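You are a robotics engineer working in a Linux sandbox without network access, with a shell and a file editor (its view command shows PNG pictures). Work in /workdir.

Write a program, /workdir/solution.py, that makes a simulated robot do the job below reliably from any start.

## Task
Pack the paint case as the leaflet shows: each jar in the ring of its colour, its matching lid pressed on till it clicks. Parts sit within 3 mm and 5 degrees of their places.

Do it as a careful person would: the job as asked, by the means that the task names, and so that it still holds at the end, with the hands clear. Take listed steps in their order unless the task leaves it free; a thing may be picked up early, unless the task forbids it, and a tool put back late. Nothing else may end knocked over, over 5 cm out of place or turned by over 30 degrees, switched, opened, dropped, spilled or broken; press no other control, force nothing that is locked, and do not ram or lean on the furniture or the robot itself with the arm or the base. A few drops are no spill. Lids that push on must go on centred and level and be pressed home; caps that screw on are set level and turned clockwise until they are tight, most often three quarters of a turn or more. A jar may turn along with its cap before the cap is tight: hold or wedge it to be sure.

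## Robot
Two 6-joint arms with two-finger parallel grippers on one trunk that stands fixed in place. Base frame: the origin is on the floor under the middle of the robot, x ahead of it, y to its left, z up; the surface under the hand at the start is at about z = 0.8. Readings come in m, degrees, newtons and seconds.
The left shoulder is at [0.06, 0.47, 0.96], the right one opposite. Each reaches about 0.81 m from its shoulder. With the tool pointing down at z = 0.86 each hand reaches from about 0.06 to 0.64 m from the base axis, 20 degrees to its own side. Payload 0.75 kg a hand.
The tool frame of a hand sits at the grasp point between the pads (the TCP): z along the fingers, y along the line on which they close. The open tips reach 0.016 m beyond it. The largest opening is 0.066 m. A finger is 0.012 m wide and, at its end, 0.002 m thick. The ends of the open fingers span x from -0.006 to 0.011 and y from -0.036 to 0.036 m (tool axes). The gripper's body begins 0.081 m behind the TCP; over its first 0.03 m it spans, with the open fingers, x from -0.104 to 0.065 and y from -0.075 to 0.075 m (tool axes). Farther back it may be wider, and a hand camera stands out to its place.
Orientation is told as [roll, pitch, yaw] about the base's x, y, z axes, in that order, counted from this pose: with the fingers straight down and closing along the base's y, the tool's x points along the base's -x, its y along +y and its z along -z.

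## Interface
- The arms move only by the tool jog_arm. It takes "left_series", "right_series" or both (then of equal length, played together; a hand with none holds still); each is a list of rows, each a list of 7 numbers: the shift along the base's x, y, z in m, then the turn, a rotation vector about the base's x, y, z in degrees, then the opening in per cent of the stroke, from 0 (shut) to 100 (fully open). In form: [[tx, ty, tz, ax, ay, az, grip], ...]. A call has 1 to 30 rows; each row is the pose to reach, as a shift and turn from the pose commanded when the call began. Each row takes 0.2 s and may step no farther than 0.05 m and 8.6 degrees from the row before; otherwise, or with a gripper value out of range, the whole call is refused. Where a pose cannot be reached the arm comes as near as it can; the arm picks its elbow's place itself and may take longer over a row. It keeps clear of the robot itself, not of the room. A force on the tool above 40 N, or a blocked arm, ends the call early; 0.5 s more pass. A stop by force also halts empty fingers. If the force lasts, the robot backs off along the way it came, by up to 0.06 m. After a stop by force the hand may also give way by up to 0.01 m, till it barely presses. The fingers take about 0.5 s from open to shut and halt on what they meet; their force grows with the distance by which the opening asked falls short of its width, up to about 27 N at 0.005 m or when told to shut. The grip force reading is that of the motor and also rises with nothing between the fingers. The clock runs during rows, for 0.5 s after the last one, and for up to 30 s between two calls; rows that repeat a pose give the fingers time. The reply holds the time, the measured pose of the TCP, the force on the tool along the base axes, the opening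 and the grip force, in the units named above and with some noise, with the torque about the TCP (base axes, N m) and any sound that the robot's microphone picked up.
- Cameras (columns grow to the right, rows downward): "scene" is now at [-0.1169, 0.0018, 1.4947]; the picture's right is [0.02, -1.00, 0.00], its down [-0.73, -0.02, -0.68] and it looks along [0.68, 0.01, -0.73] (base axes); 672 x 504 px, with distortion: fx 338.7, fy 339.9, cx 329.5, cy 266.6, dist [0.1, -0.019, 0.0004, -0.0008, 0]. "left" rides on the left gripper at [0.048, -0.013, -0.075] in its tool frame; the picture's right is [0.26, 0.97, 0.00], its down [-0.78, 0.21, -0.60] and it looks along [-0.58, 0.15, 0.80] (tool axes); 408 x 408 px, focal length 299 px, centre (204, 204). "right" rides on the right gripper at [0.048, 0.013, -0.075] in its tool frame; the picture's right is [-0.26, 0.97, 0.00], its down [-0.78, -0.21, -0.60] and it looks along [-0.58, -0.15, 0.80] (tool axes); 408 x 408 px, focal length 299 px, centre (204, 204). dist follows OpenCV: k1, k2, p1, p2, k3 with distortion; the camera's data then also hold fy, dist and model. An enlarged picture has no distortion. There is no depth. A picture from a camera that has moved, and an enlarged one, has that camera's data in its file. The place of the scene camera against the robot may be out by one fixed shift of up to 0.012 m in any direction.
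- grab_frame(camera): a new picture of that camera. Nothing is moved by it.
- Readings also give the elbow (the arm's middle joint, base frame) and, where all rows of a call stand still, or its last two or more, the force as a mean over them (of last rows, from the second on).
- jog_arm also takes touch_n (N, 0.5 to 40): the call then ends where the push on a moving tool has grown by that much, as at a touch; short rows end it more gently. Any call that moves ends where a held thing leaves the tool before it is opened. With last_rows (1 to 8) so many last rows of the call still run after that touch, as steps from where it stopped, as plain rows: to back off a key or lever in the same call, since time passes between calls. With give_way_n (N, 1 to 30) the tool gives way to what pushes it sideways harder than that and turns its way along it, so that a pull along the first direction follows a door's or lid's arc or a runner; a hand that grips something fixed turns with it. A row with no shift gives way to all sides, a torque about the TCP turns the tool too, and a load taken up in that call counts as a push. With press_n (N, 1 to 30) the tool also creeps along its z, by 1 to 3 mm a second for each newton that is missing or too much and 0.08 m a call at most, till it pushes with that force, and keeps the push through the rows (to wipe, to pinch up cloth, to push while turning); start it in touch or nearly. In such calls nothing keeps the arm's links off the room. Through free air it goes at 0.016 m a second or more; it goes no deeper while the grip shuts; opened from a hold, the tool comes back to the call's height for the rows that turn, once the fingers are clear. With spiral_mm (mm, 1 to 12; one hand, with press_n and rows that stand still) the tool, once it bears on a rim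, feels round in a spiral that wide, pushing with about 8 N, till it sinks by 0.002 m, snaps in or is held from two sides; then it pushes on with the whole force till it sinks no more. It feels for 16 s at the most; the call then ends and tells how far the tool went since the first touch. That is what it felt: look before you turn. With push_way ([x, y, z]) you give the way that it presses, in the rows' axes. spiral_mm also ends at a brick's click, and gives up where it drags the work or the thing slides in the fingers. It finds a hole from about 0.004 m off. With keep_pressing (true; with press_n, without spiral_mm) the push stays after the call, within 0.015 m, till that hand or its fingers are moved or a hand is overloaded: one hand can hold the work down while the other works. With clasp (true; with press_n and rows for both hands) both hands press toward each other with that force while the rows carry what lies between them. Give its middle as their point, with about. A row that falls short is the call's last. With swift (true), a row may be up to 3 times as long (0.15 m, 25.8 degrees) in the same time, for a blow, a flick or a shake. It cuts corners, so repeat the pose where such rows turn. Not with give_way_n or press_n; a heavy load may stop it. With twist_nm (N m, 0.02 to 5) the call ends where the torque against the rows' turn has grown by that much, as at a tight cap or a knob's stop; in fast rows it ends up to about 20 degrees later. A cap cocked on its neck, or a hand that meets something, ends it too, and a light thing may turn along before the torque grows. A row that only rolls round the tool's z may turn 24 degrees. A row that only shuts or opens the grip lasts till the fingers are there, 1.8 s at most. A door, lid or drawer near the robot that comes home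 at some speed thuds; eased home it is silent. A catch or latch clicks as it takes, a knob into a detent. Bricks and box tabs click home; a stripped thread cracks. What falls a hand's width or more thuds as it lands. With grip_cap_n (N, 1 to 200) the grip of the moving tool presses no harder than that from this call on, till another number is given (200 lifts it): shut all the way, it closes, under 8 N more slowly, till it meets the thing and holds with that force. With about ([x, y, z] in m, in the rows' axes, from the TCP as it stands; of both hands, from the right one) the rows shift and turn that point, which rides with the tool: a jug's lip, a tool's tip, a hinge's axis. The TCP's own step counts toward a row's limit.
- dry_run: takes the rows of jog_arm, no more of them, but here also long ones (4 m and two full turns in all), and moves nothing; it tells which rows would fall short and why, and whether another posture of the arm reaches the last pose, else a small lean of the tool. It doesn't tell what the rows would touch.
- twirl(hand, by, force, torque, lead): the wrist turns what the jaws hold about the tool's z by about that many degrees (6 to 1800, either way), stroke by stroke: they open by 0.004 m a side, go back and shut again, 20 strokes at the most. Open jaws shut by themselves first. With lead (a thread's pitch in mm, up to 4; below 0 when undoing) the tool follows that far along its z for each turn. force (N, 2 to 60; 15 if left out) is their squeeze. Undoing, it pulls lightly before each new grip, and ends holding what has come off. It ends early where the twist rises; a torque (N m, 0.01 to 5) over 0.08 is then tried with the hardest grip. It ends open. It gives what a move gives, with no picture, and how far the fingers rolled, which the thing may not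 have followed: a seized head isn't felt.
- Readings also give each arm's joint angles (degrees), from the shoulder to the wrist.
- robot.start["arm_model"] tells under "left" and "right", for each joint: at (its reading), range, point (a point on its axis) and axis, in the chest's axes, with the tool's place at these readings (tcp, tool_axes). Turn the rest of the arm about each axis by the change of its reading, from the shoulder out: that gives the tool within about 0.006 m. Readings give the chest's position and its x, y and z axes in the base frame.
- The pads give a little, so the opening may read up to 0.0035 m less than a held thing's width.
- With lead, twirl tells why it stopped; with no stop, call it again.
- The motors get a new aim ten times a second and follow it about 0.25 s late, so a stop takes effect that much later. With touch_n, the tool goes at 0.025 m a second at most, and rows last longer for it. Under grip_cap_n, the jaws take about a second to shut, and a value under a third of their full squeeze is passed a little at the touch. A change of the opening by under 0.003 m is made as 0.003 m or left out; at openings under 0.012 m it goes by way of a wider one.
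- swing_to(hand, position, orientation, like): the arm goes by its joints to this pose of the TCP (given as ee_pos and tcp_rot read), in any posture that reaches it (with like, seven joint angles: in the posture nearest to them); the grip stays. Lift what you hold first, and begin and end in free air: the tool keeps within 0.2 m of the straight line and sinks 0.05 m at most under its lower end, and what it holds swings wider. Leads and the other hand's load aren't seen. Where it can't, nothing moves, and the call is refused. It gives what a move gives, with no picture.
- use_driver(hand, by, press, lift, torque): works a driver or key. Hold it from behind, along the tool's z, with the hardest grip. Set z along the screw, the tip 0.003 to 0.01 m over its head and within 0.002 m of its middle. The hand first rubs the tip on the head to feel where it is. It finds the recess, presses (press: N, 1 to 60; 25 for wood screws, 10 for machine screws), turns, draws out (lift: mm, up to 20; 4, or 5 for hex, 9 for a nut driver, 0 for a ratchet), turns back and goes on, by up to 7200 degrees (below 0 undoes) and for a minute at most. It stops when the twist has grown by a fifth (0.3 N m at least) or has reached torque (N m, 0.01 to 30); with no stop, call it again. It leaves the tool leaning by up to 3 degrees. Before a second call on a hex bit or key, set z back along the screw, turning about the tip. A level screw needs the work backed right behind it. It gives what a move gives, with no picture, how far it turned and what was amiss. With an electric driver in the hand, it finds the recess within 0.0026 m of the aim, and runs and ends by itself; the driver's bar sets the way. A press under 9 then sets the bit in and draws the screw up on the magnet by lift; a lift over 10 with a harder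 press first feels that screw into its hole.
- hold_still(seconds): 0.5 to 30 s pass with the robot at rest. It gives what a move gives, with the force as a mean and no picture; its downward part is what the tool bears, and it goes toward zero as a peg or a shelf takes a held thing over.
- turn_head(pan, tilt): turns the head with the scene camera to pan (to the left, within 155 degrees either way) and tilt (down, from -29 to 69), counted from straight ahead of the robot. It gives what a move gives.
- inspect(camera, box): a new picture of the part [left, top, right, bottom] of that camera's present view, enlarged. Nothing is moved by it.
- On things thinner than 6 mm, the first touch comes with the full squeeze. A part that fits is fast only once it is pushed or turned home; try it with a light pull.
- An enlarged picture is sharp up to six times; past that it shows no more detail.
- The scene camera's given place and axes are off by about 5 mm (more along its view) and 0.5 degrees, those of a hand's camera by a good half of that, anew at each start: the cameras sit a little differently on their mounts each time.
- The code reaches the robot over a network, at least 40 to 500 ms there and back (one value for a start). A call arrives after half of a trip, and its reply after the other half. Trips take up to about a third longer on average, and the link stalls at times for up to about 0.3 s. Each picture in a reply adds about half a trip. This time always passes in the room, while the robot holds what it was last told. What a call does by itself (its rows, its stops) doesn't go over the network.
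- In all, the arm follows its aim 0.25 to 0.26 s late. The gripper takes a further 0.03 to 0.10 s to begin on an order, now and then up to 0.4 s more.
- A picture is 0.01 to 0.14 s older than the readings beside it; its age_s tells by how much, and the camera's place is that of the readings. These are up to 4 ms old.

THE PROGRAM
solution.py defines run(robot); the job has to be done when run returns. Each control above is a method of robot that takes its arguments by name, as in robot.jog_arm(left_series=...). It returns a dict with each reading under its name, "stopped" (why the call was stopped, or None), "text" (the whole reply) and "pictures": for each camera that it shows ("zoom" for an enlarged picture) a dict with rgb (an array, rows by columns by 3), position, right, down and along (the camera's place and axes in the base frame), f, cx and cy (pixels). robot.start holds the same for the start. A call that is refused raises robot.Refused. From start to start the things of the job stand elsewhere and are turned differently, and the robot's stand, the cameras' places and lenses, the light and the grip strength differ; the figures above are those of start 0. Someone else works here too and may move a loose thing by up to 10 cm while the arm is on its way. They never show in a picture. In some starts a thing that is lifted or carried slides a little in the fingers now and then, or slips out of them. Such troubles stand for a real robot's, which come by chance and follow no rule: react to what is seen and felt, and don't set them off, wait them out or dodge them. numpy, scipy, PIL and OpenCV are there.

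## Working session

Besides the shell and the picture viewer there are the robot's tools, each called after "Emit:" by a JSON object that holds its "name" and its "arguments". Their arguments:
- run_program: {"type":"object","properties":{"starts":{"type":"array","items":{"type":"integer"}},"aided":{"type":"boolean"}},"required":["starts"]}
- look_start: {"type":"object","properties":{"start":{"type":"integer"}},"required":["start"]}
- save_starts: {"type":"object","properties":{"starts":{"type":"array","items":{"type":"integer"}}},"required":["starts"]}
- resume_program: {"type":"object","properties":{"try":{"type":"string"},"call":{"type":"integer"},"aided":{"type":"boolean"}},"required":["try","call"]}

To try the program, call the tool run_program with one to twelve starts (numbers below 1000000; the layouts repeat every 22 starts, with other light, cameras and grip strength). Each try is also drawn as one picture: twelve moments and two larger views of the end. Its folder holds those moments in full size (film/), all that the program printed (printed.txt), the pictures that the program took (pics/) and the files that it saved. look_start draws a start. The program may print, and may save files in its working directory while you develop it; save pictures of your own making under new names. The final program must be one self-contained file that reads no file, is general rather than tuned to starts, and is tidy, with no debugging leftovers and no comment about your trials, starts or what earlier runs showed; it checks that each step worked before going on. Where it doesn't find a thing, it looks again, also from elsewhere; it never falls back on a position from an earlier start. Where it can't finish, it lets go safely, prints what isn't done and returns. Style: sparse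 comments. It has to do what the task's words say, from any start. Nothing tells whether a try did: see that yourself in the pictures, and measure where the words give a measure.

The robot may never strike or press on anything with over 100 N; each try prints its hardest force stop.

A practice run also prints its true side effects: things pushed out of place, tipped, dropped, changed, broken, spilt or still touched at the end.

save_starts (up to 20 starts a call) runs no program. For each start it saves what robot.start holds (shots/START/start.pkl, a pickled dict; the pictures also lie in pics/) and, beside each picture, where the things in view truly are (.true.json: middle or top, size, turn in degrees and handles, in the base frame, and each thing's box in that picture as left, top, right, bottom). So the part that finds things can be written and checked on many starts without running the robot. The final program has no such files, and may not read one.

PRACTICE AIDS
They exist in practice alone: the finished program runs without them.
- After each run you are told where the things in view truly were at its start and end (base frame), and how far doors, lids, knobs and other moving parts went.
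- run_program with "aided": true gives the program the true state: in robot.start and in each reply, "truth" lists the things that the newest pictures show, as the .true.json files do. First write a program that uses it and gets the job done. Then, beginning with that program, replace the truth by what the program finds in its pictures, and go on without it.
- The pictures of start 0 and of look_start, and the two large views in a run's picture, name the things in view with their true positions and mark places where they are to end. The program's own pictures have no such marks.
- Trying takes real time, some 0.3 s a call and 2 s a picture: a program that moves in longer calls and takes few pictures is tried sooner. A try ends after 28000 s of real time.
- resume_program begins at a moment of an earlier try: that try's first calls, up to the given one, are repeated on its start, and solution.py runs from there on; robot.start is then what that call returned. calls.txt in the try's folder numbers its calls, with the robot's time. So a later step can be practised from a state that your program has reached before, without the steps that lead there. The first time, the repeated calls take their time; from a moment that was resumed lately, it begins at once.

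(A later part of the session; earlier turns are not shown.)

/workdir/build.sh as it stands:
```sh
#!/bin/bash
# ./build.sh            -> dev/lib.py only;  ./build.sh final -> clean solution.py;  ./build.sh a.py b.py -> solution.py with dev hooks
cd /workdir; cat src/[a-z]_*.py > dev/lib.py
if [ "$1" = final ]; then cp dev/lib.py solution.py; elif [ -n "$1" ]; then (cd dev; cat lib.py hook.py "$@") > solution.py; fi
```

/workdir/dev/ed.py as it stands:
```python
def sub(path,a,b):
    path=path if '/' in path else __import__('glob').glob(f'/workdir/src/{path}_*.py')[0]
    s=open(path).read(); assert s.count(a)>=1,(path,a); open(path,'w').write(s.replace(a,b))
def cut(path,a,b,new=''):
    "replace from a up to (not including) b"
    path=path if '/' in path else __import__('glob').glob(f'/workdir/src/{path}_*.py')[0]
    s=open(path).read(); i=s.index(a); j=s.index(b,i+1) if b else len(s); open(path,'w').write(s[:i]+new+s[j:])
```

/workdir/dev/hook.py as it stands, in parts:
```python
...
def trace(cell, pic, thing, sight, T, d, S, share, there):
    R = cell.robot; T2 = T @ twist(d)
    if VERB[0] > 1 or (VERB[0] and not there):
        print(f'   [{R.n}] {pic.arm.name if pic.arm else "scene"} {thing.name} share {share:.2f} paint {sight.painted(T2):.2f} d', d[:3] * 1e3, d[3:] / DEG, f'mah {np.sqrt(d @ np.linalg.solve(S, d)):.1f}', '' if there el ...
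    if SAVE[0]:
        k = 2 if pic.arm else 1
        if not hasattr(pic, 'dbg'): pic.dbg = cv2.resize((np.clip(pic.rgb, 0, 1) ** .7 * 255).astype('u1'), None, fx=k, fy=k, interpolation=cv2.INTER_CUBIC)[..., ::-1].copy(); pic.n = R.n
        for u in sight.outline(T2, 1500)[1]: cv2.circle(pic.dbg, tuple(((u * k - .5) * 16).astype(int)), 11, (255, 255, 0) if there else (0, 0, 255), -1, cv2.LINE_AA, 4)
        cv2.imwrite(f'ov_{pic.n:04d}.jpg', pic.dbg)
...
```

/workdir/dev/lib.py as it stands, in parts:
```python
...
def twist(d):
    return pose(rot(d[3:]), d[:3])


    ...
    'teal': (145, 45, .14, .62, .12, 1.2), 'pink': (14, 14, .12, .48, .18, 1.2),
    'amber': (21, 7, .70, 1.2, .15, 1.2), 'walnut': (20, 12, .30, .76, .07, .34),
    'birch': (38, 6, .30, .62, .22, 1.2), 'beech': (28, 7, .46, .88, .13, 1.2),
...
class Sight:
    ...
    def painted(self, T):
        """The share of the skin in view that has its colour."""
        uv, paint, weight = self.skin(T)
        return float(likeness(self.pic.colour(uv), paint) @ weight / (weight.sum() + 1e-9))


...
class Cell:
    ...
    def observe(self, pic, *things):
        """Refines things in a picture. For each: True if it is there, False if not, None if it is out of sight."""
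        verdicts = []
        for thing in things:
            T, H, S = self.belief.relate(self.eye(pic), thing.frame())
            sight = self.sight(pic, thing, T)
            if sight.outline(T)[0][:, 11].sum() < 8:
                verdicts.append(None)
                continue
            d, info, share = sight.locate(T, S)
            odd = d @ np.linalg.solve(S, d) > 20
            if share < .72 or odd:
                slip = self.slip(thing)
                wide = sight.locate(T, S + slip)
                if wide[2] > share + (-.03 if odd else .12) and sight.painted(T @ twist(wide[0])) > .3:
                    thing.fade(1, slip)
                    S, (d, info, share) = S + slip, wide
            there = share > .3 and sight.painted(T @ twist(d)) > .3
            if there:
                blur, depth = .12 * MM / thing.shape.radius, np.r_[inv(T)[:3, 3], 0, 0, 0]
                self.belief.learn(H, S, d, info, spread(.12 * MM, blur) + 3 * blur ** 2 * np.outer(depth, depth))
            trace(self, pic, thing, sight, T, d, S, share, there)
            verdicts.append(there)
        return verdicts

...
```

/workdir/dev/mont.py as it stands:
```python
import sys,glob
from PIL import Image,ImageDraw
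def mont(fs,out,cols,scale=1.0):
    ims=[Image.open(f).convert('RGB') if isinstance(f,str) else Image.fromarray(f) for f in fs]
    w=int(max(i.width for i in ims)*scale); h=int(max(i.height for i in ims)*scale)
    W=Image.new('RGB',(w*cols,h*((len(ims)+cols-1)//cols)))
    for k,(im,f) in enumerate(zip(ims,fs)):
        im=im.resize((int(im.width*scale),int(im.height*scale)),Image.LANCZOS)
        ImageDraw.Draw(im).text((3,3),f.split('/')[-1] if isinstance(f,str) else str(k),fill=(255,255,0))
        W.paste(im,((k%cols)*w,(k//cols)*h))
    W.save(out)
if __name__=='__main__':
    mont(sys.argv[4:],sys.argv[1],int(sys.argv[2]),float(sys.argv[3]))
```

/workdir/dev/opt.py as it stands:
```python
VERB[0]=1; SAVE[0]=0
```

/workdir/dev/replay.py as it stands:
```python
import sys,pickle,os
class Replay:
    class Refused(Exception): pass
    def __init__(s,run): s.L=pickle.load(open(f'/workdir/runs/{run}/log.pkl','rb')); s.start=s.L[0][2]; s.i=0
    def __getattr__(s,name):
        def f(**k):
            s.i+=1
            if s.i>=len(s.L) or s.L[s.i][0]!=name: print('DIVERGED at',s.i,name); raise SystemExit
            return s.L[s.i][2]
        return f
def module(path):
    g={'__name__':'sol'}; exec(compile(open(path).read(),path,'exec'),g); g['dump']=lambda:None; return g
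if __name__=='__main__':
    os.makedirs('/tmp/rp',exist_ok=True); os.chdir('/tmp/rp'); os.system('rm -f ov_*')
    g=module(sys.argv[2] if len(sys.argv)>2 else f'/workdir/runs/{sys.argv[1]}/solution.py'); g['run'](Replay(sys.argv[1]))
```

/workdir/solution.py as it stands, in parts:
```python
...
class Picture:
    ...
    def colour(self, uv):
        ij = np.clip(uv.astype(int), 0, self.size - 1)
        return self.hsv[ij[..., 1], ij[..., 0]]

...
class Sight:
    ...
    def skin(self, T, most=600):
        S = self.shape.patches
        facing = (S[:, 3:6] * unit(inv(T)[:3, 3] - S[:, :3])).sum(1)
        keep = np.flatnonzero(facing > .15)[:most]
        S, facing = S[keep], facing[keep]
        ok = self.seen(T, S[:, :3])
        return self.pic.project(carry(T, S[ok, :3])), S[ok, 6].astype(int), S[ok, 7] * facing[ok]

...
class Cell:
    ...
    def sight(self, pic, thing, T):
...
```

Emit:
{"name": "run_program", "arguments": {"starts": [8], "aided": true}}

```text
start 8: the program ran to its end; ended at 232 s after 121 calls; force stops 0; side effects: none; picture: runs/017_start8/film.png
truly, at the start (base frame, m): beech paint case middle [0.38, 0.01, 0.817], turned -90.0 degrees; white pigment jar middle [0.357, 0.364, 0.831], turned 26.0 degrees; yellow pigment jar middle [0.44, 0.312, 0.831], turned -90.0 degrees; red pigment jar middle [0.427, 0.456, 0.831], turned -89.0 degrees; green pigment jar middle [0.445, 0.206, 0.831], turned -70.0 degrees; blue pigment jar middle [0.37, 0.456, 0.831], turned -90.0 degrees; black pigment jar middle [0.427, 0.399, 0.831], turned -92.0 degrees; pale divider middle [0.388, -0.262, 0.828], turned -86.0 degrees; dark divider middle [0.438, -0.259, 0.828], turned -86.0 degrees; teal stone muller middle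 [0.458, -0.401, 0.844], turned 155.0 degrees; brown binder bottle middle [0.321, -0.235, 0.851], turned 92.0 degrees; white mixing cup middle [0.276, -0.381, 0.836], turned 82.0 degrees; pink brush soap middle [0.311, -0.303, 0.837], turned -86.0 degrees; white jar lid middle [0.306, 0.482, 0.814], turned -165.0 degrees; yellow jar lid middle [0.3, 0.312, 0.814], turned -90.0 degrees; red jar lid middle [0.376, 0.222, 0.814], turned -167.0 degrees
truly, at the end (base frame, m): beech paint case middle [0.38, 0.01, 0.817], turned -90.0 degrees; white pigment jar middle [0.357, 0.364, 0.831], turned 26.0 degrees; yellow pigment jar middle [0.44, 0.312, 0.831], turned -90.0 degrees; red pigment jar middle [0.427, 0.456, 0.831], turned -89.0 degrees; green pigment jar middle [0.445, 0.206, 0.831], turned -70.0 degrees; blue pigment jar middle [0.37, 0.456, 0.831], turned -90.0 degrees; black pigment jar middle [0.427, 0.399, 0.831], turned -92.0 degrees; pale divider middle [0.38, -0.084, 0.829], turned -90.0 degrees; dark divider middle [0.438, -0.259, 0.828], turned -86.0 degrees; teal stone muller middle [0.458, -0.401, 0.844], turned 155.0 degrees; brown binder bottle middle [0.321, -0.235, 0.851], turned 92.0 degrees; white mixing cup middle [0.276, -0.381, 0.836], turned 82.0 degrees; pink brush soap middle [0.311, -0.303, 0.837], turned -86.0 degrees; white jar lid middle [0.306, 0.482, 0.814], turned -165.0 degrees; yellow jar lid middle [0.3, 0.312, 0.814], turned -90.0 degrees; red jar lid middle [0.376, 0.222, 0.814], turned -167.0 degrees
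ok [ 0.29 -0.05 23.08  0.31  0.04 -0.01]
  [42] ends pale divider [-2.98 -4.35] [ 0.68 -0.21 22.34  0.1  -0.62 -0.03]
  [46] sunk pale divider [ 0.75  0.02 -0.93 -0.05 -0.26 -0.07] true@46 [ 1.  0. -0.] tilt 0
  [49] placed pale divider [ 0.54 -0.23 -0.53  0.01 -0.23 -0.07] true@49 [1. 0. 0.] tilt 0
[49] fetch dark divider right cost 0.1 lean 0 pinch [-33.   0.  28.] tilt 1 stops 1 t=128 clock=104
   [51] right dark divider share 0.65 paint 0.15 d [1.49 0.55 0.13] [ 0.88  0.4  -0.13] mah 1.5 LOST
the dark divider is not where it was
  search dark divider [(0.78, 1, (438, -258)), (0.78, 1, (437, -258)), (0.77, 1, (434, -256))]
[61] fetch dark divider right cost 0.1 lean 0 pinch [-33.   0.  28.] tilt 1 stops 1 t=149 clock=115
   [63] right dark divider share 0.65 paint 0.14 d [3.58 3.91 1.68] [0.93 0.21 0.2 ] mah 2.4 LOST
the dark divider is not where it was
  search dark divider [(0.78, 1, (438, -258)), (0.78, 1, (438, -258)), (0.43, 1, (439, -281))]
[73] fetch dark divider right cost 0.1 lean 0 pinch [-33.   0.  28.] tilt 1 stops 1 t=177 clock=138
   [75] right dark divider share 0.65 paint 0.13 d [3.4  3.72 0.88] [1.06 0.37 0.17] mah 2.2 LOST
the dark divider is not where it was
  search dark divider [(0.78, 1, (438, -258)), (0.78, 1, (437, -258)), (0.77, 1, (434, -256))]
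[85] fetch dark divider right cost 0.1 lean 0 pinch [-33.   0.  28.] tilt 1 stops 1 t=205 clock=161
   [87] right dark divider share 0.68 paint 0.17 d [3.43 3.94 0.48] [1.13 0.33 0.17] mah 2.2 LOST
the dark divider is not where it was
  search dark divider [(0.77, 1, (438, -258)), (0.77, 1, (437, -258)), (0.77, 1, (434, -256))]
[97] fetch dark divider right cost 0.1 lean 0 pinch [-33.   0.  28.] tilt 1 stops 1 t=232 clock=184
   [99] right dark divider share 0.65 paint 0.14 d [ 3.26  3.31 -0.01] [1.02 0.38 0.16] mah 1.9 LOST
the dark divider is not where it was
  search dark divider [(0.77, 1, (438, -258)), (0.77, 1, (437, -258)), (0.77, 1, (434, -256))]
[109] fetch dark divider right cost 0.1 lean 0 pinch [-33.   0.  28.] tilt 1 stops 1 t=260 clock=208
   [111] right dark divider share 0.66 paint 0.14 d [ 3.54  3.89 -0.59] [1.07 0.26 0.2 ] mah 2.0 LOST
the dark divider is not where it was
  search dark divider [(0.77, 1, (438, -258)), (0.77, 1, (437, -258)), (0.76, 1, (434, -256))]
Not done: dark divider, muller, bottle, cup, soap, white jar, yellow jar, red jar, green jar, blue jar, black jar, white lid, yellow lid, red lid, green lid, blue lid, black lid
END calls 121 t=287 clock=230
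```

```bash
cd /workdir/dev; python3 - <<'E'
from ed import *
sub('/workdir/dev/hook.py',"'' if there else 'LOST')","'' if there else 'LOST', '' if there or not len(sight.skin(T2)[0]) else np.percentile(pic.colour(sight.skin(T2)[0]), [20, 50, 80], axis=0).T.round(2).tolist())")
E
cat > rp.sh <<'E'
#!/bin/bash
# rp.sh RUN [verb]: replay a run with its own program, saving overlays
cd /workdir/dev; (cat /workdir/runs/$1/solution.py; echo "VERB[0]=${2:-1}; SAVE[0]=1") > /tmp/rp_sol.py; python3 replay.py $1 /tmp/rp_sol.py
E
chmod +x rp.sh; sed -i "s/.T.round(2).tolist())/.T.ravel())/" hook.py; echo "VERB[0]=2; SAVE[0]=1" > dbg.py; cp ../solution.py /tmp/keep.py; ../build.sh dbg.py; timeout 100 python3 replay.py 017_start8 /workdir/solution.py 2>&1 | cut -c1-200 | sed -n '22,70p'; python3 - <<'E'
from mont import mont
import cv2,glob
F=sorted(glob.glob('/tmp/rp/ov_*.jpg')); print(F)
mont([cv2.imread(f'/tmp/rp/ov_{k:04d}.jpg')[...,::-1] for k in (24,26,41,51)],'/tmp/a.png',2,.8)
E
```

```text
   [14] left case share 0.94 paint 0.91 d [-1.7   5.61 -3.07] [-0.85  0.39 -0.21] mah 1.7  
   [16] left case share 0.91 paint 0.92 d [0.73 0.91 0.17] [-0.02  0.05  0.07] mah 1.1  
   [19] right case share 0.95 paint 0.88 d [-1.56 13.81  5.78] [ 2.3 -1.2  1.8] mah 2.0  
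   [21] right case share 0.96 paint 0.92 d [ 0.5   0.29 -0.3 ] [ 0.07 -0.26  0.09] mah 0.8  
[22] fetch pale divider right cost 0.1 lean 0 pinch [-25.   0.  28.] tilt 0 stops 1 t=46 clock=70
   [24] right pale divider share 0.85 paint 0.94 d [2.58 0.87 1.77] [ 0.16 -0.06 -0.01] mah 1.3  
   [24] right bottle share 0.33 paint 0.00 d [-0.55  0.66  1.04] [ 0.08 -0.09 -0.04] mah 0.6 LOST [32.56 34.1  36.03  0.44  0.47  0.52  0.22  0.32  0.5 ]
   [24] right dark divider share 0.89 paint 0.95 d [2.47 2.53 3.21] [-0.07 -0.51  0.37] mah 1.9  
   [26] right pale divider share 0.84 paint 0.94 d [-0.05  0.03  0.22] [-0.15  0.25  0.02] mah 0.3  
   [26] right bottle share 0.40 paint 0.00 d [-0.25  0.03  0.32] [ 0.04 -0.04  0.02] mah 0.2 LOST [33.11 34.6  36.01  0.44  0.49  0.53  0.22  0.32  0.49]
   [26] right dark divider share 0.93 paint 0.94 d [ 0.11 -0.11 -0.21] [ 0.08  0.05 -0.07] mah 0.6  
  [29] grasp pale divider [-0.45  0.54  0.56  0.52  0.21 -0.37] lean 1 z 0.8072
   [32] right pale divider share 0.82 paint 0.71 d [ 0.14 -0.1   0.09] [-0.53  0.36 -1.05] mah 0.9  
  [32] deliver pale divider cost 0.0 stop 0 w 4.8 
   [34] right case share 0.86 paint 0.58 d [1.16 1.61 0.2 ] [ 0.29 -0.03 -0.01] mah 1.9  
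   [34] right pale divider share 0.80 paint 0.54 d [ 0.11  0.17 -0.71] [ 0.3  -0.28  0.24] mah 1.5  
   [35] scene case share 0.90 paint 0.99 d [ 0.05 -0.24  0.44] [ 0.05 -0.03 -0.02] mah 1.0  
   [35] scene pale divider share 0.95 paint 0.98 d [-0.44 -0.18  0.35] [-0.14  0.1   0.1 ] mah 1.6  
   [37] right case share 0.87 paint 0.48 d [ 0.53 -0.34 -0.64] [-0.03 -0.06  0.02] mah 2.5  
   [37] right pale divider share 0.82 paint 0.62 d [ 0.    0.01 -0.31] [ 0.12  0.11 -0.05] mah 0.7  
   [38] scene case share 0.91 paint 0.98 d [-0.15 -0.03  0.19] [ 0.01 -0.02 -0.03] mah 1.1  
   [38] scene pale divider share 0.95 paint 0.95 d [-0.24 -0.24  0.44] [-0.12 -0.09  0.05] mah 1.8  
  [39] ready pale divider [ 0.95  1.27 30.2  -0.    0.26  0.13] lean 1
  [40] peck pale divider 26 ok [ 0.29 -0.05 23.08  0.31  0.04 -0.01]
   [41] right case share 0.84 paint 0.54 d [-0.01  0.13  0.41] [ 0.05  0.   -0.01] mah 1.2  
   [41] right pale divider share 0.79 paint 0.52 d [-0.13  0.03 -0.67] [ 0.29  0.62 -0.11] mah 0.9  
   [42] scene case share 0.91 paint 0.99 d [-0.04 -0.06  0.12] [ 0.01 -0.01 -0.01] mah 0.5  
   [42] scene pale divider share 0.94 paint 0.92 d [-0.17 -0.09  0.04] [-0.17  0.03  0.13] mah 1.2  
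  [42] ends pale divider [-2.98 -4.35] [ 0.68 -0.21 22.34  0.1  -0.62 -0.03]
  [46] sunk pale divider [ 0.75  0.02 -0.93 -0.05 -0.26 -0.07] true@46 [ 1.  0. -0.] tilt 0
   [49] right case share 0.83 paint 0.79 d [ 0.37  0.09 -0.88] [-0.01 -0.05 -0.03] mah 1.6  
   [49] right pale divider share 0.93 paint 0.98 d [0.18 0.27 0.48] [-0.05 -0.05  0.01] mah 0.6  
  [49] placed pale divider [ 0.54 -0.23 -0.53  0.01 -0.23 -0.07] true@49 [1. 0. 0.] tilt 0
[49] fetch dark divider right cost 0.1 lean 0 pinch [-33.   0.  28.] tilt 1 stops 1 t=48 clock=104
   [51] right dark divider share 0.65 paint 0.15 d [1.49 0.55 0.13] [ 0.88  0.4  -0.13] mah 1.5 LOST [12.35 15.42 16.15  0.19  0.22  0.25  0.28  0.33  0.36]
the dark divider is not where it was
   [61] scene case share 0.94 paint 0.98 d [-0.08 -0.05  0.02] [-0.02  0.   -0.01] mah 0.3  
   [61] scene mill share 0.61 paint 0.78 d [ 0.13  0.11 -0.22] [0.   0.03 0.  ] mah 0.3  
   [61] scene rack share 0.83 paint 0.82 d [-0.14  0.3  -0.28] [0.01 0.   0.01] mah 0.3  
   [61] scene muller share 0.77 paint 0.87 d [-0.54  0.35  0.63] [-0.03 -0.02 -0.  ] mah 0.3  
   [61] scene bottle share 0.72 paint 0.73 d [ 0.05 -0.08 -0.17] [0.   0.03 0.  ] mah 0.3  
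   [61] scene soap share 0.87 paint 1.00 d [-0.1   0.04  0.08] [0.01 0.03 0.03] mah 0.3  
   [61] scene cup share 0.88 paint 0.85 d [-0.3   0.25  0.5 ] [-0.03 -0.07  0.  ] mah 0.5  
   [61] scene yellow jar share 0.80 paint 0.86 d [-0.43 -0.27  0.53] [0.01 0.01 0.  ] mah 0.3  
   [61] scene red jar share 0.80 paint 0.80 d [-0.13 -0.11  0.04] [-0.01 -0.11 -0.  ] mah 0.8  
   [61] scene green jar share 0.77 paint 0.77 d [-0.95 -0.44  1.23] [-0.02 -0.06  0.  ] mah 0.6  
   [61] scene blue jar share 0.81 paint 0.79 d [ 0.24  0.29 -0.5 ] [-0.04  0.02 -0.  ] mah 0.5  
   [61] scene white jar share 0.72 paint 0.82 d [ 0.21  0.14 -0.37] [-0.02  0.04 -0.  ] mah 0.3  
   [61] scene black jar share 0.87 paint 0.92 d [-0.41 -0.31  0.46] [ 0.04 -0.15 -0.  ] mah 0.7  
['/tmp/rp/ov_0012.jpg', '/tmp/rp/ov_0014.jpg', '/tmp/rp/ov_0016.jpg', '/tmp/rp/ov_0019.jpg', '/tmp/rp/ov_0021.jpg', '/tmp/rp/ov_0024.jpg', '/tmp/rp/ov_0026.jpg', '/tmp/rp/ov_0032.jpg', '/tmp/rp/ov_0034.jpg', '/tmp/rp/ov_0035.jpg', '/tmp/rp/ov_0037.jpg', '/tmp/rp/ov_0038.jpg', '/tmp/rp/ov_0041.jpg', '/tmp/rp/ov_0042.jpg', '/tmp/rp/ov_0049.jpg', '/tmp/rp/ov_0051.jpg', '/tmp/rp/ov_0061.jpg', '/tmp/rp/ov_0063.jpg', '/tmp/rp/ov_0073.jpg', '/tmp/rp/ov_0075.jpg', '/tmp/rp/ov_0085.jpg', '/tmp/rp/ov_0087.jpg', '/tmp/rp/ov_0097.jpg', '/tmp/rp/ov_0099.jpg', '/tmp/rp/ov_0109.jpg', '/tmp/rp/ov_0111.jpg', '/tmp/rp/ov_0121.jpg']
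```

View /tmp/a.png

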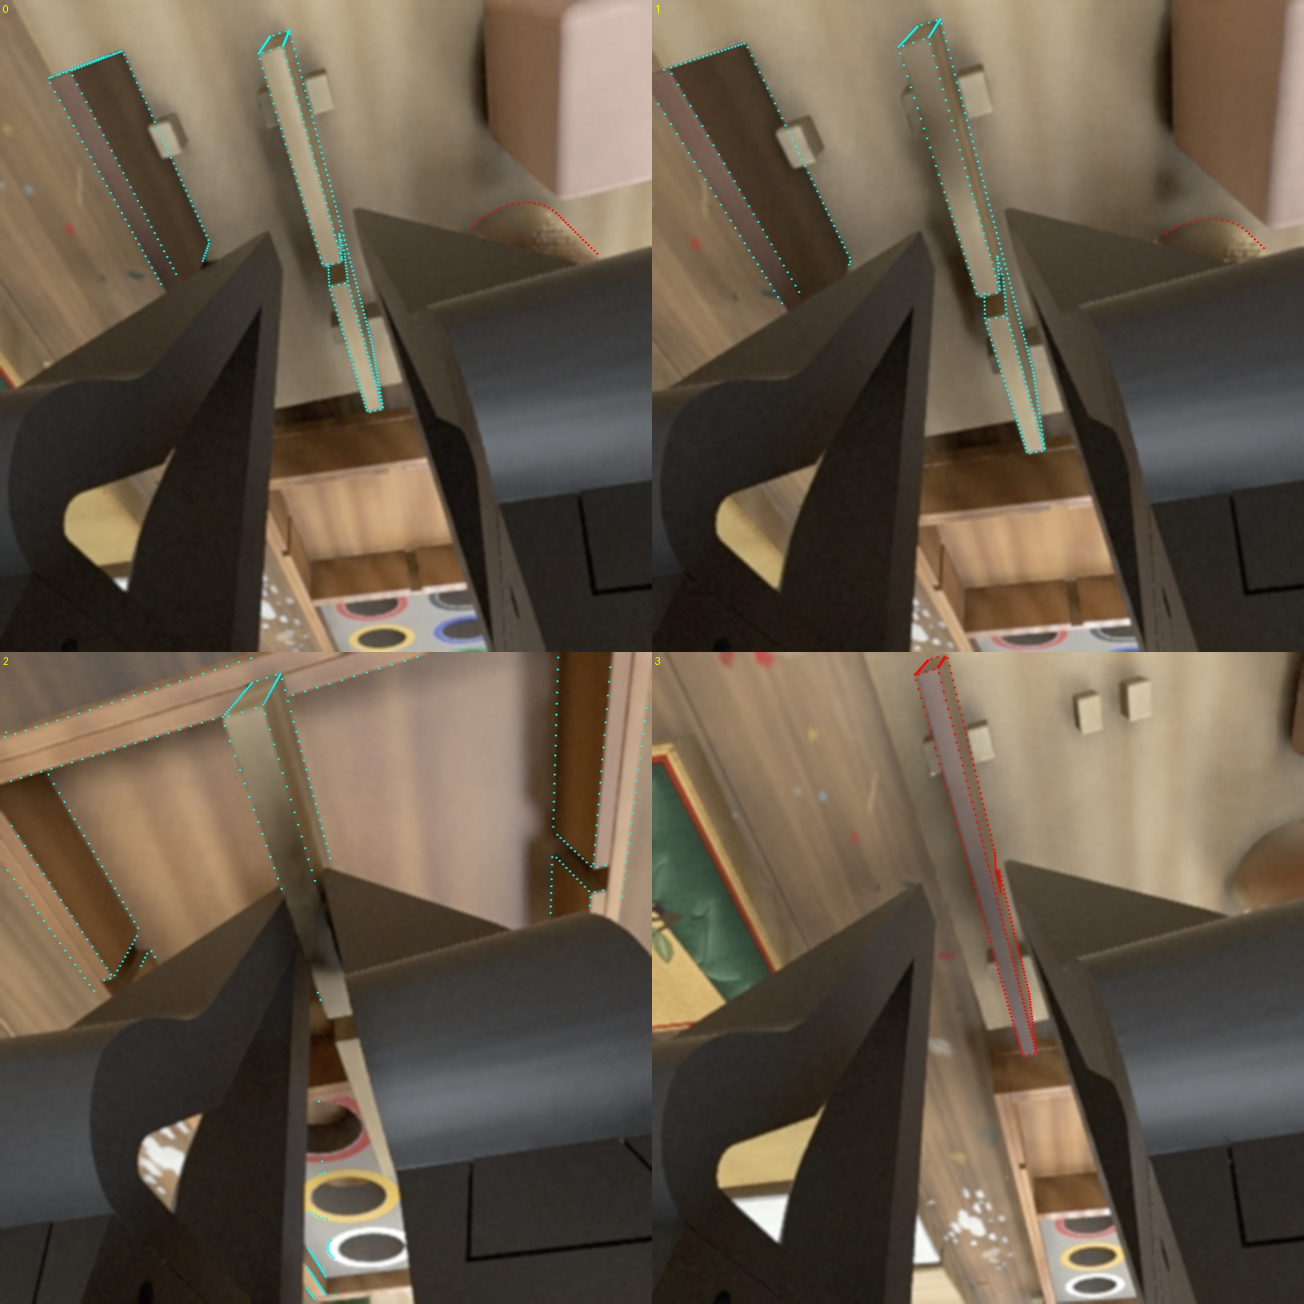

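```bash
cd /workdir/dev; python3 - <<'E'
from ed import *
sub('b',"'walnut': (20, 12, .30, .76, .07, .34)","'walnut': (17, 13, .16, .76, .07, .40)")
sub('i',"there = share > .3 and sight.painted(T @ twist(d)) > .3","there = share > .7 or share > .3 and sight.painted(T @ twist(d)) > .28")
E
../build.sh opt.py
```

```text
(no output)
```

Emit:
{"name": "run_program", "arguments": {"starts": [8,9], "aided": true}}

```text
start 8: the program ran to its end; ended at 712 s after 486 calls; force stops 0; side effects: none; picture: runs/018_start8/film.png
truly, at the start (base frame, m): beech paint case middle [0.38, 0.01, 0.817], turned -90.0 degrees; white pigment jar middle [0.357, 0.364, 0.831], turned 26.0 degrees; yellow pigment jar middle [0.44, 0.312, 0.831], turned -90.0 degrees; red pigment jar middle [0.427, 0.456, 0.831], turned -89.0 degrees; green pigment jar middle [0.445, 0.206, 0.831], turned -70.0 degrees; blue pigment jar middle [0.37, 0.456, 0.831], turned -90.0 degrees; black pigment jar middle [0.427, 0.399, 0.831], turned -92.0 degrees; pale divider middle [0.388, -0.262, 0.828], turned -86.0 degrees; dark divider middle [0.438, -0.259, 0.828], turned -86.0 degrees; teal stone muller middle [0.458, -0.401, 0.844], turned 155.0 degrees; brown binder bottle middle [0.321, -0.235, 0.851], turned 92.0 degrees; white mixing cup middle [0.276, -0.381, 0.836], turned 82.0 degrees; pink brush soap middle [0.311, -0.303, 0.837], turned -86.0 degrees; white jar lid middle [0.306, 0.482, 0.814], turned -165.0 degrees; yellow jar lid middle [0.3, 0.312, 0.814], turned -90.0 degrees; red jar lid middle [0.376, 0.222, 0.814], turned -167.0 degrees
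truly, at the end (base frame, m): beech paint case middle [0.38, 0.01, 0.817], turned -90.0 degrees; white pigment jar middle [0.411, 0.13, 0.832], turned -4.0 degrees; yellow pigment jar middle [0.412, 0.072, 0.832], turned -124.0 degrees; red pigment jar middle [0.411, 0.014, 0.832], turned -100.0 degrees; green pigment jar middle [0.348, 0.13, 0.832], turned -89.0 degrees; blue pigment jar middle [0.348, 0.073, 0.832], turned -141.0 degrees; black pigment jar middle [0.347, 0.015, 0.832], turned -143.0 degrees; pale divider middle [0.38, -0.083, 0.829], turned -90.0 degrees; dark divider middle [0.38, -0.083, 0.829], turned -180.0 degrees; teal stone muller middle [0.415, -0.052, 0.845], turned -161.0 degrees; brown binder bottle middle [0.414, -0.114, 0.852], turned 92.0 degrees; white mixing cup middle [0.345, -0.052, 0.837], turned 107.0 degrees; pink brush soap middle [0.345, -0.114, 0.838], turned 0.0 degrees; white jar lid middle [0.411, 0.13, 0.852], turned 155.0 degrees; yellow jar lid middle [0.412, 0.072, 0.852], turned -123.0 degrees; red jar lid middle [0.411, 0.014, 0.852], turned 136.0 degrees
  [424] peck white lid 9 ok [-0.59 -0.    5.12 -0.02 -0.05  0.  ]
  [425] press white lid F 3 above 1.6 drift [-0.1   0.28 -3.49  0.37 -0.17 -0.32] read [0.1, 0.1, 5.7] False 
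  [426] press white lid F 7 above 0.7 drift [ 0.4  -0.22 -4.37  0.24 -0.33 -0.32] read [-2.2, 0.8, 11.9] False 
  [427] press white lid F 11 above 0.0 drift [ 1.    0.19 -5.05 -0.24 -0.44 -0.12] read [5.2, -6.6, 18.1] True 
  [431] placed white lid [-0.3   0.12 -0.2   1.    0.48  0.  ] true@431 [-0.14 -0.2  -0.5 ] tilt 0
[431] fetch blue lid left cost 0.2 lean 0 pinch [0. 0. 8.] tilt 1 stops 1 t=684 clock=638
  [438] grasp blue lid [-1.14  1.09 -0.89  0.43  0.31 -0.15] lean 1 z 0.8061
  [441] deliver blue lid cost 0.0 stop 0 w 36.6 
  [448] ready blue lid [ 0.84 -0.59 11.11 -0.1   0.23  0.  ] lean 2
  [449] peck blue lid 9 ok [-0.27 -0.88  4.41  0.02 -0.07  0.  ]
  [450] press blue lid F 3 above 1.7 drift [-0.7   1.1  -2.71  0.15  0.13 -0.  ] read [-2.2, 3.1, 3.0] False 
  [451] press blue lid F 7 above 0.3 drift [ 0.59  0.1  -4.08 -0.23 -0.19 -0.01] read [0.1, -1.0, 12.0] False 
  [452] press blue lid F 11 above -0.2 drift [ 0.29  0.4  -4.59 -0.16 -0.13  0.19] read [-2.0, 2.7, 14.4] False 
  [453] press blue lid F 15 above -0.6 drift [ 0.29  0.5  -4.99 -0.16 -0.13  0.19] read [1.4, -0.1, 20.6] False 
  [454] press blue lid F 19 above -1.1 drift [ 0.19  0.6  -5.49 -0.08 -0.07  0.19] read [1.9, -1.1, 24.6] False 
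  [455] press blue lid F 23 above -2.1 drift [ 0.59  0.2  -6.5  -0.   -0.    0.09] read [-0.2, 0.9, 26.9] True 
  [459] placed blue lid [-0.32 -0.48 -1.33  0.04  0.18  0.  ] 
[459] fetch green lid left cost 0.2 lean 0 pinch [0. 0. 8.] tilt 2 stops 1 t=727 clock=674
  [466] grasp green lid [ 0.45  2.15  0.2   0.14 -0.07 -0.06] lean 0 z 0.8058
  [469] deliver green lid cost 0.0 stop 0 w 37.0 
  [476] ready green lid [ 0.42 -0.79 11.06 -0.09  0.18  0.  ] lean 1
  [477] peck green lid 9 ok [-0.04  0.77  5.95 -0.19 -0.31  0.  ]
  [478] press green lid F 3 above 2.2 drift [-0.69  1.   -3.72  0.31  0.26 -0.1 ] read [-2.5, 3.0, 1.6] False 
  [479] press green lid F 7 above 0.5 drift [-0.4   0.49 -5.4  -0.08 -0.07 -0.11] read [4.6, -5.1, 13.2] False 
  [480] press green lid F 11 above 0.5 drift [-0.31  0.39 -5.38 -0.23 -0.2  -0.11] read [2.5, -2.9, 17.1] False 
  [481] press green lid F 15 above -0.6 drift [-0.71  0.39 -6.49 -0.09 -0.21 -0.22] read [-0.3, 2.0, 19.3] True 
  [485] placed green lid [-0.02  0.48 -1.23 -1.02 -1.99  0.  ] 
The case is packed.
END calls 486 t=767 clock=712

start 9: the program ran to its end; ended at 703 s after 492 calls; force stops 0; side effects: none; picture: runs/018_start9/film.png
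truly, at the start (base frame, m): beech paint case middle [0.36, -0.041, 0.817], turned -90.0 degrees; white pigment jar middle [0.383, 0.319, 0.831], turned -89.0 degrees; yellow pigment jar middle [0.472, 0.234, 0.831], turned -125.0 degrees; red pigment jar middle [0.451, 0.392, 0.831], turned -89.0 degrees; green pigment jar middle [0.457, 0.176, 0.831], turned -89.0 degrees; blue pigment jar middle [0.381, 0.391, 0.831], turned -89.0 degrees; black pigment jar middle [0.47, 0.313, 0.831], turned 171.0 degrees; pale divider middle [0.423, -0.311, 0.828], turned -90.0 degrees; dark divider middle [0.473, -0.311, 0.828], turned -90.0 degrees; teal stone muller middle [0.444, -0.436, 0.844], turned -90.0 degrees; brown binder bottle middle [0.294, -0.407, 0.851], turned 11.0 degrees; white mixing cup middle [0.377, -0.437, 0.836], turned -149.0 degrees; pink brush soap middle [0.367, -0.353, 0.837], turned 15.0 degrees; white jar lid middle [0.31, 0.415, 0.814], turned 94.0 degrees; yellow jar lid middle [0.315, 0.245, 0.814], turned -89.0 degrees; red jar lid middle [0.356, 0.181, 0.814], turned -94.0 degrees
truly, at the end (base frame, m): beech paint case middle [0.36, -0.041, 0.817], turned -90.0 degrees; white pigment jar middle [0.39, 0.08, 0.832], turned -105.0 degrees; yellow pigment jar middle [0.391, 0.022, 0.832], turned -146.0 degrees; red pigment jar middle [0.392, -0.036, 0.832], turned -139.0 degrees; green pigment jar middle [0.327, 0.079, 0.832], turned -99.0 degrees; blue pigment jar middle [0.327, 0.021, 0.832], turned -136.0 degrees; black pigment jar middle [0.328, -0.037, 0.832], turned 131.0 degrees; pale divider middle [0.361, -0.134, 0.829], turned -90.0 degrees; dark divider middle [0.36, -0.134, 0.829], turned -179.0 degrees; teal stone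 muller middle [0.396, -0.101, 0.845], turned -49.0 degrees; brown binder bottle middle [0.395, -0.164, 0.852], turned 41.0 degrees; white mixing cup middle [0.327, -0.102, 0.837], turned -99.0 degrees; pink brush soap middle [0.325, -0.164, 0.838], turned 91.0 degrees; white jar lid middle [0.39, 0.08, 0.852], turned 64.0 degrees; yellow jar lid middle [0.391, 0.022, 0.852], turned -149.0 degrees; red jar lid middle [0.392, -0.036, 0.852], turned -84.0 degrees
.64 -0.45 -0.51  1.09  0.23  0.  ] 
[432] fetch black lid left cost 0.6 lean 8 pinch [0. 0. 8.] tilt 0 stops 1 t=653 clock=616
  [439] grasp black lid [-1.8  -0.79  0.45  0.02  0.47  0.24] lean 8 z 0.8061
  [442] deliver black lid cost 0.2 stop 0 w 37.0 
   [448] scene black lid share 0.00 paint 1.00 d [0. 0. 0.] [0. 0. 0.] mah 0.0 LOST [171.45 248.86 277.91   0.05   0.15   0.19   0.15   0.17   0.2 ]
  [449] ready black lid [ 0.39  0.03 12.5  -0.14 -0.19  0.  ] lean 10
  [450] peck black lid 9 STUCK [-0.49  1.74  7.94  0.44  0.02  0.  ]
  [453] ready black lid [ 1.32  0.25 11.23 -0.02  0.38  0.  ] lean 10
  [454] peck black lid 9 ok [-0.22  0.24  2.19 -0.05  0.12  0.  ]
  [455] press black lid F 3 above 0.5 drift [-0.06  0.89 -1.7  -0.01 -0.04 -0.26] read [7.6, -13.8, 8.9] False 
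  [456] press black lid F 7 above 0.2 drift [-0.06  0.82 -2.02 -0.09 -0.31 -0.3 ] read [3.0, -8.8, 12.0] False 
  [457] press black lid F 11 above 0.1 drift [-0.07  1.11 -2.04  0.01 -0.25 -0.22] read [5.4, -9.7, 17.0] False 
  [458] press black lid F 15 above -0.2 drift [ 0.41  1.29 -2.38  0.19 -0.13  0.05] read [-3.3, 3.4, 15.6] True 
  [462] placed black lid [-0.51  0.56 -0.32  0.65  0.01  0.  ] 
[462] fetch white lid left cost 0.2 lean 0 pinch [0. 0. 8.] tilt 1 stops 1 t=700 clock=656
  [469] grasp white lid [ 0.14 -0.27 -0.63 -0.07  0.1  -0.12] lean 0 z 0.8068
   [472] left white lid share 0.52 paint 0.24 d [ 0.51  0.37 -0.4 ] [ 0.28 -1.03  0.  ] mah 0.7 LOST [ 45.45 174.98 187.84   0.06   0.07   0.15   0.33   0.37   0.42]
  [472] deliver white lid cost 0.0 stop 0 w 36.8 
   [474] left white lid share 0.64 paint 0.27 d [ 0.3   0.24 -0.04] [ 0.26 -0.7   0.  ] mah 0.4 LOST [127.7  173.21 183.63   0.05   0.07   0.08   0.3    0.37   0.44]
  [479] ready white lid [-0.99 -0.35  8.86 -0.13  0.19  0.  ] lean 1
  [480] peck white lid 9 STUCK [-0.45  0.31  8.08 -0.    0.04  0.  ]
  [483] ready white lid [ 1.23  1.02 11.8   0.17 -0.06  0.  ] lean 1
  [484] peck white lid 9 ok [-1.14 -1.02  4.06 -0.08  0.13  0.  ]
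  [485] press white lid F 3 above 2.5 drift [-0.49  0.87 -1.62  0.09  0.2   0.01] read [-3.0, 2.5, 3.9] False 
  [486] press white lid F 7 above 1.1 drift [ 0.43  0.6  -2.92 -0.01 -0.16 -0.06] read [-5.2, 6.5, 9.0] False 
  [487] press white lid F 11 above 0.2 drift [ 1.13  0.81 -3.86  0.05 -0.35  0.25] read [-2.8, 3.1, 15.8] True 
  [491] placed white lid [-1.14 -0.42 -0.15 -0.19 -0.32  0.  ] true@491 [-1.51 -1.32 -0.5 ] tilt 0
The case is packed.
END calls 492 t=747 clock=703
```

```bash
cd /workdir && ls && wc -l src/* dev/*.py && cat build.sh && cat dev/hook.py
```

```text
build.sh
dev
pics
runs
shots
solution.py
src
start0
   123 src/a_geom.py
   162 src/b_shapes.py
   157 src/c_models.py
   232 src/d_vision.py
    82 src/e_belief.py
   163 src/f_arm.py
    92 src/g_find.py
   125 src/h_plan.py
   243 src/i_cell.py
   426 src/j_job.py
    34 dev/base0.py
     1 dev/dbg.py
     7 dev/ed.py
    66 dev/hook.py
    18 dev/kin0.py
  1805 dev/lib.py
    42 dev/meas1.py
    54 dev/meas2.py
    22 dev/meas3.py
    15 dev/meas4.py
    19 dev/meas5.py
    13 dev/mont.py
    16 dev/mos0.py
     1 dev/opt.py
    25 dev/refine.py
    15 dev/replay.py
     7 dev/sh.py
    16 dev/t1.py
    13 dev/t10.py
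    15 dev/t2.py
    26 dev/t3.py
    24 dev/t4.py
    21 dev/t5.py
    18 dev/t6.py
    14 dev/t7.py
    11 dev/t8.py
    15 dev/t9.py
    27 dev/td.py
     4 dev/tr.py
    19 dev/util.py
    20 dev/x1.py
    20 dev/x2.py
    23 dev/x3.py
  4251 total
#!/bin/bash
# ./build.sh            -> dev/lib.py only;  ./build.sh final -> clean solution.py;  ./build.sh a.py b.py -> solution.py with dev hooks
cd /workdir; cat src/[a-z]_*.py > dev/lib.py
if [ "$1" = final ]; then cp dev/lib.py solution.py; elif [ -n "$1" ]; then (cd dev; cat lib.py hook.py "$@") > solution.py; fi


# ---- dev hook
import pickle, time
np.set_printoptions(precision=2, suppress=True, linewidth=170)
LOG = []
class Logged:
    def __init__(s, robot):
        s.robot = robot; s.start = robot.start; s.Refused = robot.Refused; s.n = 0; s.truth = {}; s.clock = 0
        s.keep('start', {}, s.start)
    def keep(s, name, k, r):
        LOG.append((name, k, r)); s.clock = r.get('clock', s.clock)
        for t in r.get('truth', []):
            n = t['name']
            for w in (' pigment', 'teal stone ', 'brown binder ', 'white mixing ', 'pink brush ', 'beech paint '): n = n.replace(w, '')
            s.truth[n.replace('jar lid', 'lid')] = dict(t, call=s.n)
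    def __getattr__(s, name):
        def f(**k):
            r = getattr(s.robot, name)(**k); s.n += 1; s.keep(name, k, r); return r
        return f
def dump(): pickle.dump(LOG, open('log.pkl', 'wb'))
VERB = [1]; SAVE = [0]
def trace(cell, pic, thing, sight, T, d, S, share, there):
    R = cell.robot; T2 = T @ twist(d)
    if VERB[0] > 1 or (VERB[0] and not there):
        print(f'   [{R.n}] {pic.arm.name if pic.arm else "scene"} {thing.name} share {share:.2f} paint {sight.painted(T2):.2f} d', d[:3] * 1e3, d[3:] / DEG, f'mah {np.sqrt(d @ np.linalg.solve(S, d)):.1f}', '' if there else 'LOST', '' if there or not len(sight.skin(T2)[0]) else np.percentile(pic.colour(sight.skin(T2)[0]), [20, 50, 80], axis=0).T.ravel())
    if SAVE[0]:
        k = 2 if pic.arm else 1
        if not hasattr(pic, 'dbg'): pic.dbg = cv2.resize((np.clip(pic.rgb, 0, 1) ** .7 * 255).astype('u1'), None, fx=k, fy=k, interpolation=cv2.INTER_CUBIC)[..., ::-1].copy(); pic.n = R.n
        for u in sight.outline(T2, 1500)[1]: cv2.circle(pic.dbg, tuple(((u * k - .5) * 16).astype(int)), 11, (255, 255, 0) if there else (0, 0, 255), -1, cv2.LINE_AA, 4)
        cv2.imwrite(f'ov_{pic.n:04d}.jpg', pic.dbg)
def err(A, B):
    "A relative to B: world shift mm, world turn deg"
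    return np.r_[(A[:3, 3] - B[:3, 3]) * 1e3, rotvec(A[:3, :3] @ B[:3, :3].T) / DEG]
def true_pose(R, name):
    t = R.truth[name]; return pose(rz(t['yaw'] * DEG), [*t['centre'][:2], t['foot_top_z'][0]])
def trace_search(cell, thing, found):
    f = sorted([(round(float(m), 2), round(tilt(B) / DEG), tuple((B[:2, 3] * 1e3).round().astype(int).tolist())) for m, B in found], reverse=True)
    if not f or f[0][0] < .5 or cell.robot.n > 30: print('  search', thing.name, f[:3])
def true_off(cell, thing):
    "true middle of the thing in the case frame, from its goal"
    R = cell.robot
    if thing.name not in R.truth or 'case' not in R.truth: return ''
    t = R.truth[thing.name]; C = true_pose(R, 'case'); G = inv(cell.case.pose) @ cell.goal(thing)
    return f"true@{t['call']} {(carry(inv(C), np.array(t['centre'])) - carry(G, thing.shape.middle)) * 1e3} tilt {t['tilt']}"
def note(cell, what, thing, arm, *a):
    n = cell.robot.n
    def off():
        G = cell.goal(thing); E = inv(cell.case.pose[:, :] ) @ thing.pose; G = inv(cell.case.pose) @ G; e = err(E, G)
        e[3:5] = np.cross(UP, E[:3, 2])[:2] / DEG; e[5] = wrap((heading(E[:, 0]) - heading(G[:, 0])) * thing.turns) / max(thing.turns, 1) / DEG
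        return e
    lean = np.arccos(-arm.pose[2, 2].clip(-1, 1)) / DEG
    if what == 'fetch': s = f'{arm.name} cost {a[0]:.1f} lean {np.arccos(-a[1].tool[2, 2]) / DEG:.0f} pinch {carry(a[1].tool, PINCH) * 1e3} tilt {tilt(thing.pose) / DEG:.0f} stops {len(cell.route.stops)} t={time.time() - T0:.0f} clock={cell.robot.clock:.0f}'
    elif what == 'grasp': s = f'{err(arm.pose, a[0])} lean {lean:.0f} z {thing.pose[2, 3]:.4f}'
    elif what == 'deliver': s = f'cost {a[0]:.1f} stop {a[1]} w {arm.width * 1e3:.1f} ' + (str(cell.route.stops[a[1]][0][:3, 2:].T.ravel()) if a[1] else '')
    elif what == 'press': s = f'F {a[0]} above {a[1] * 1e3:.1f} drift {err(arm.pose, a[2])} read {a[3][arm.name + "_wrist_force"]} {arm.clicked} {a[3]["stopped"] or ""}'
    elif what == 'ends': s = f'{a[0] * 1e3} {off()}'
    elif what == 'peck': s = f'{a[0] * 1e3:.0f} {"STUCK" if a[1] else "ok"} {off()}'
    elif what == 'ready': s = f'{off()} lean {lean:.0f}'
    else: s = f'{off()} {true_off(cell, thing)}'
    print(('' if what == 'fetch' else '  ') + f'[{n}] {what} {thing.name if thing else ""} {s}')
T0 = time.time(); _run = run
def run(robot):
    R = Logged(robot)
    try: _run(R)
    finally: dump(); print(f'END calls {R.n} t={time.time() - T0:.0f} clock={R.clock:.0f}')
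```

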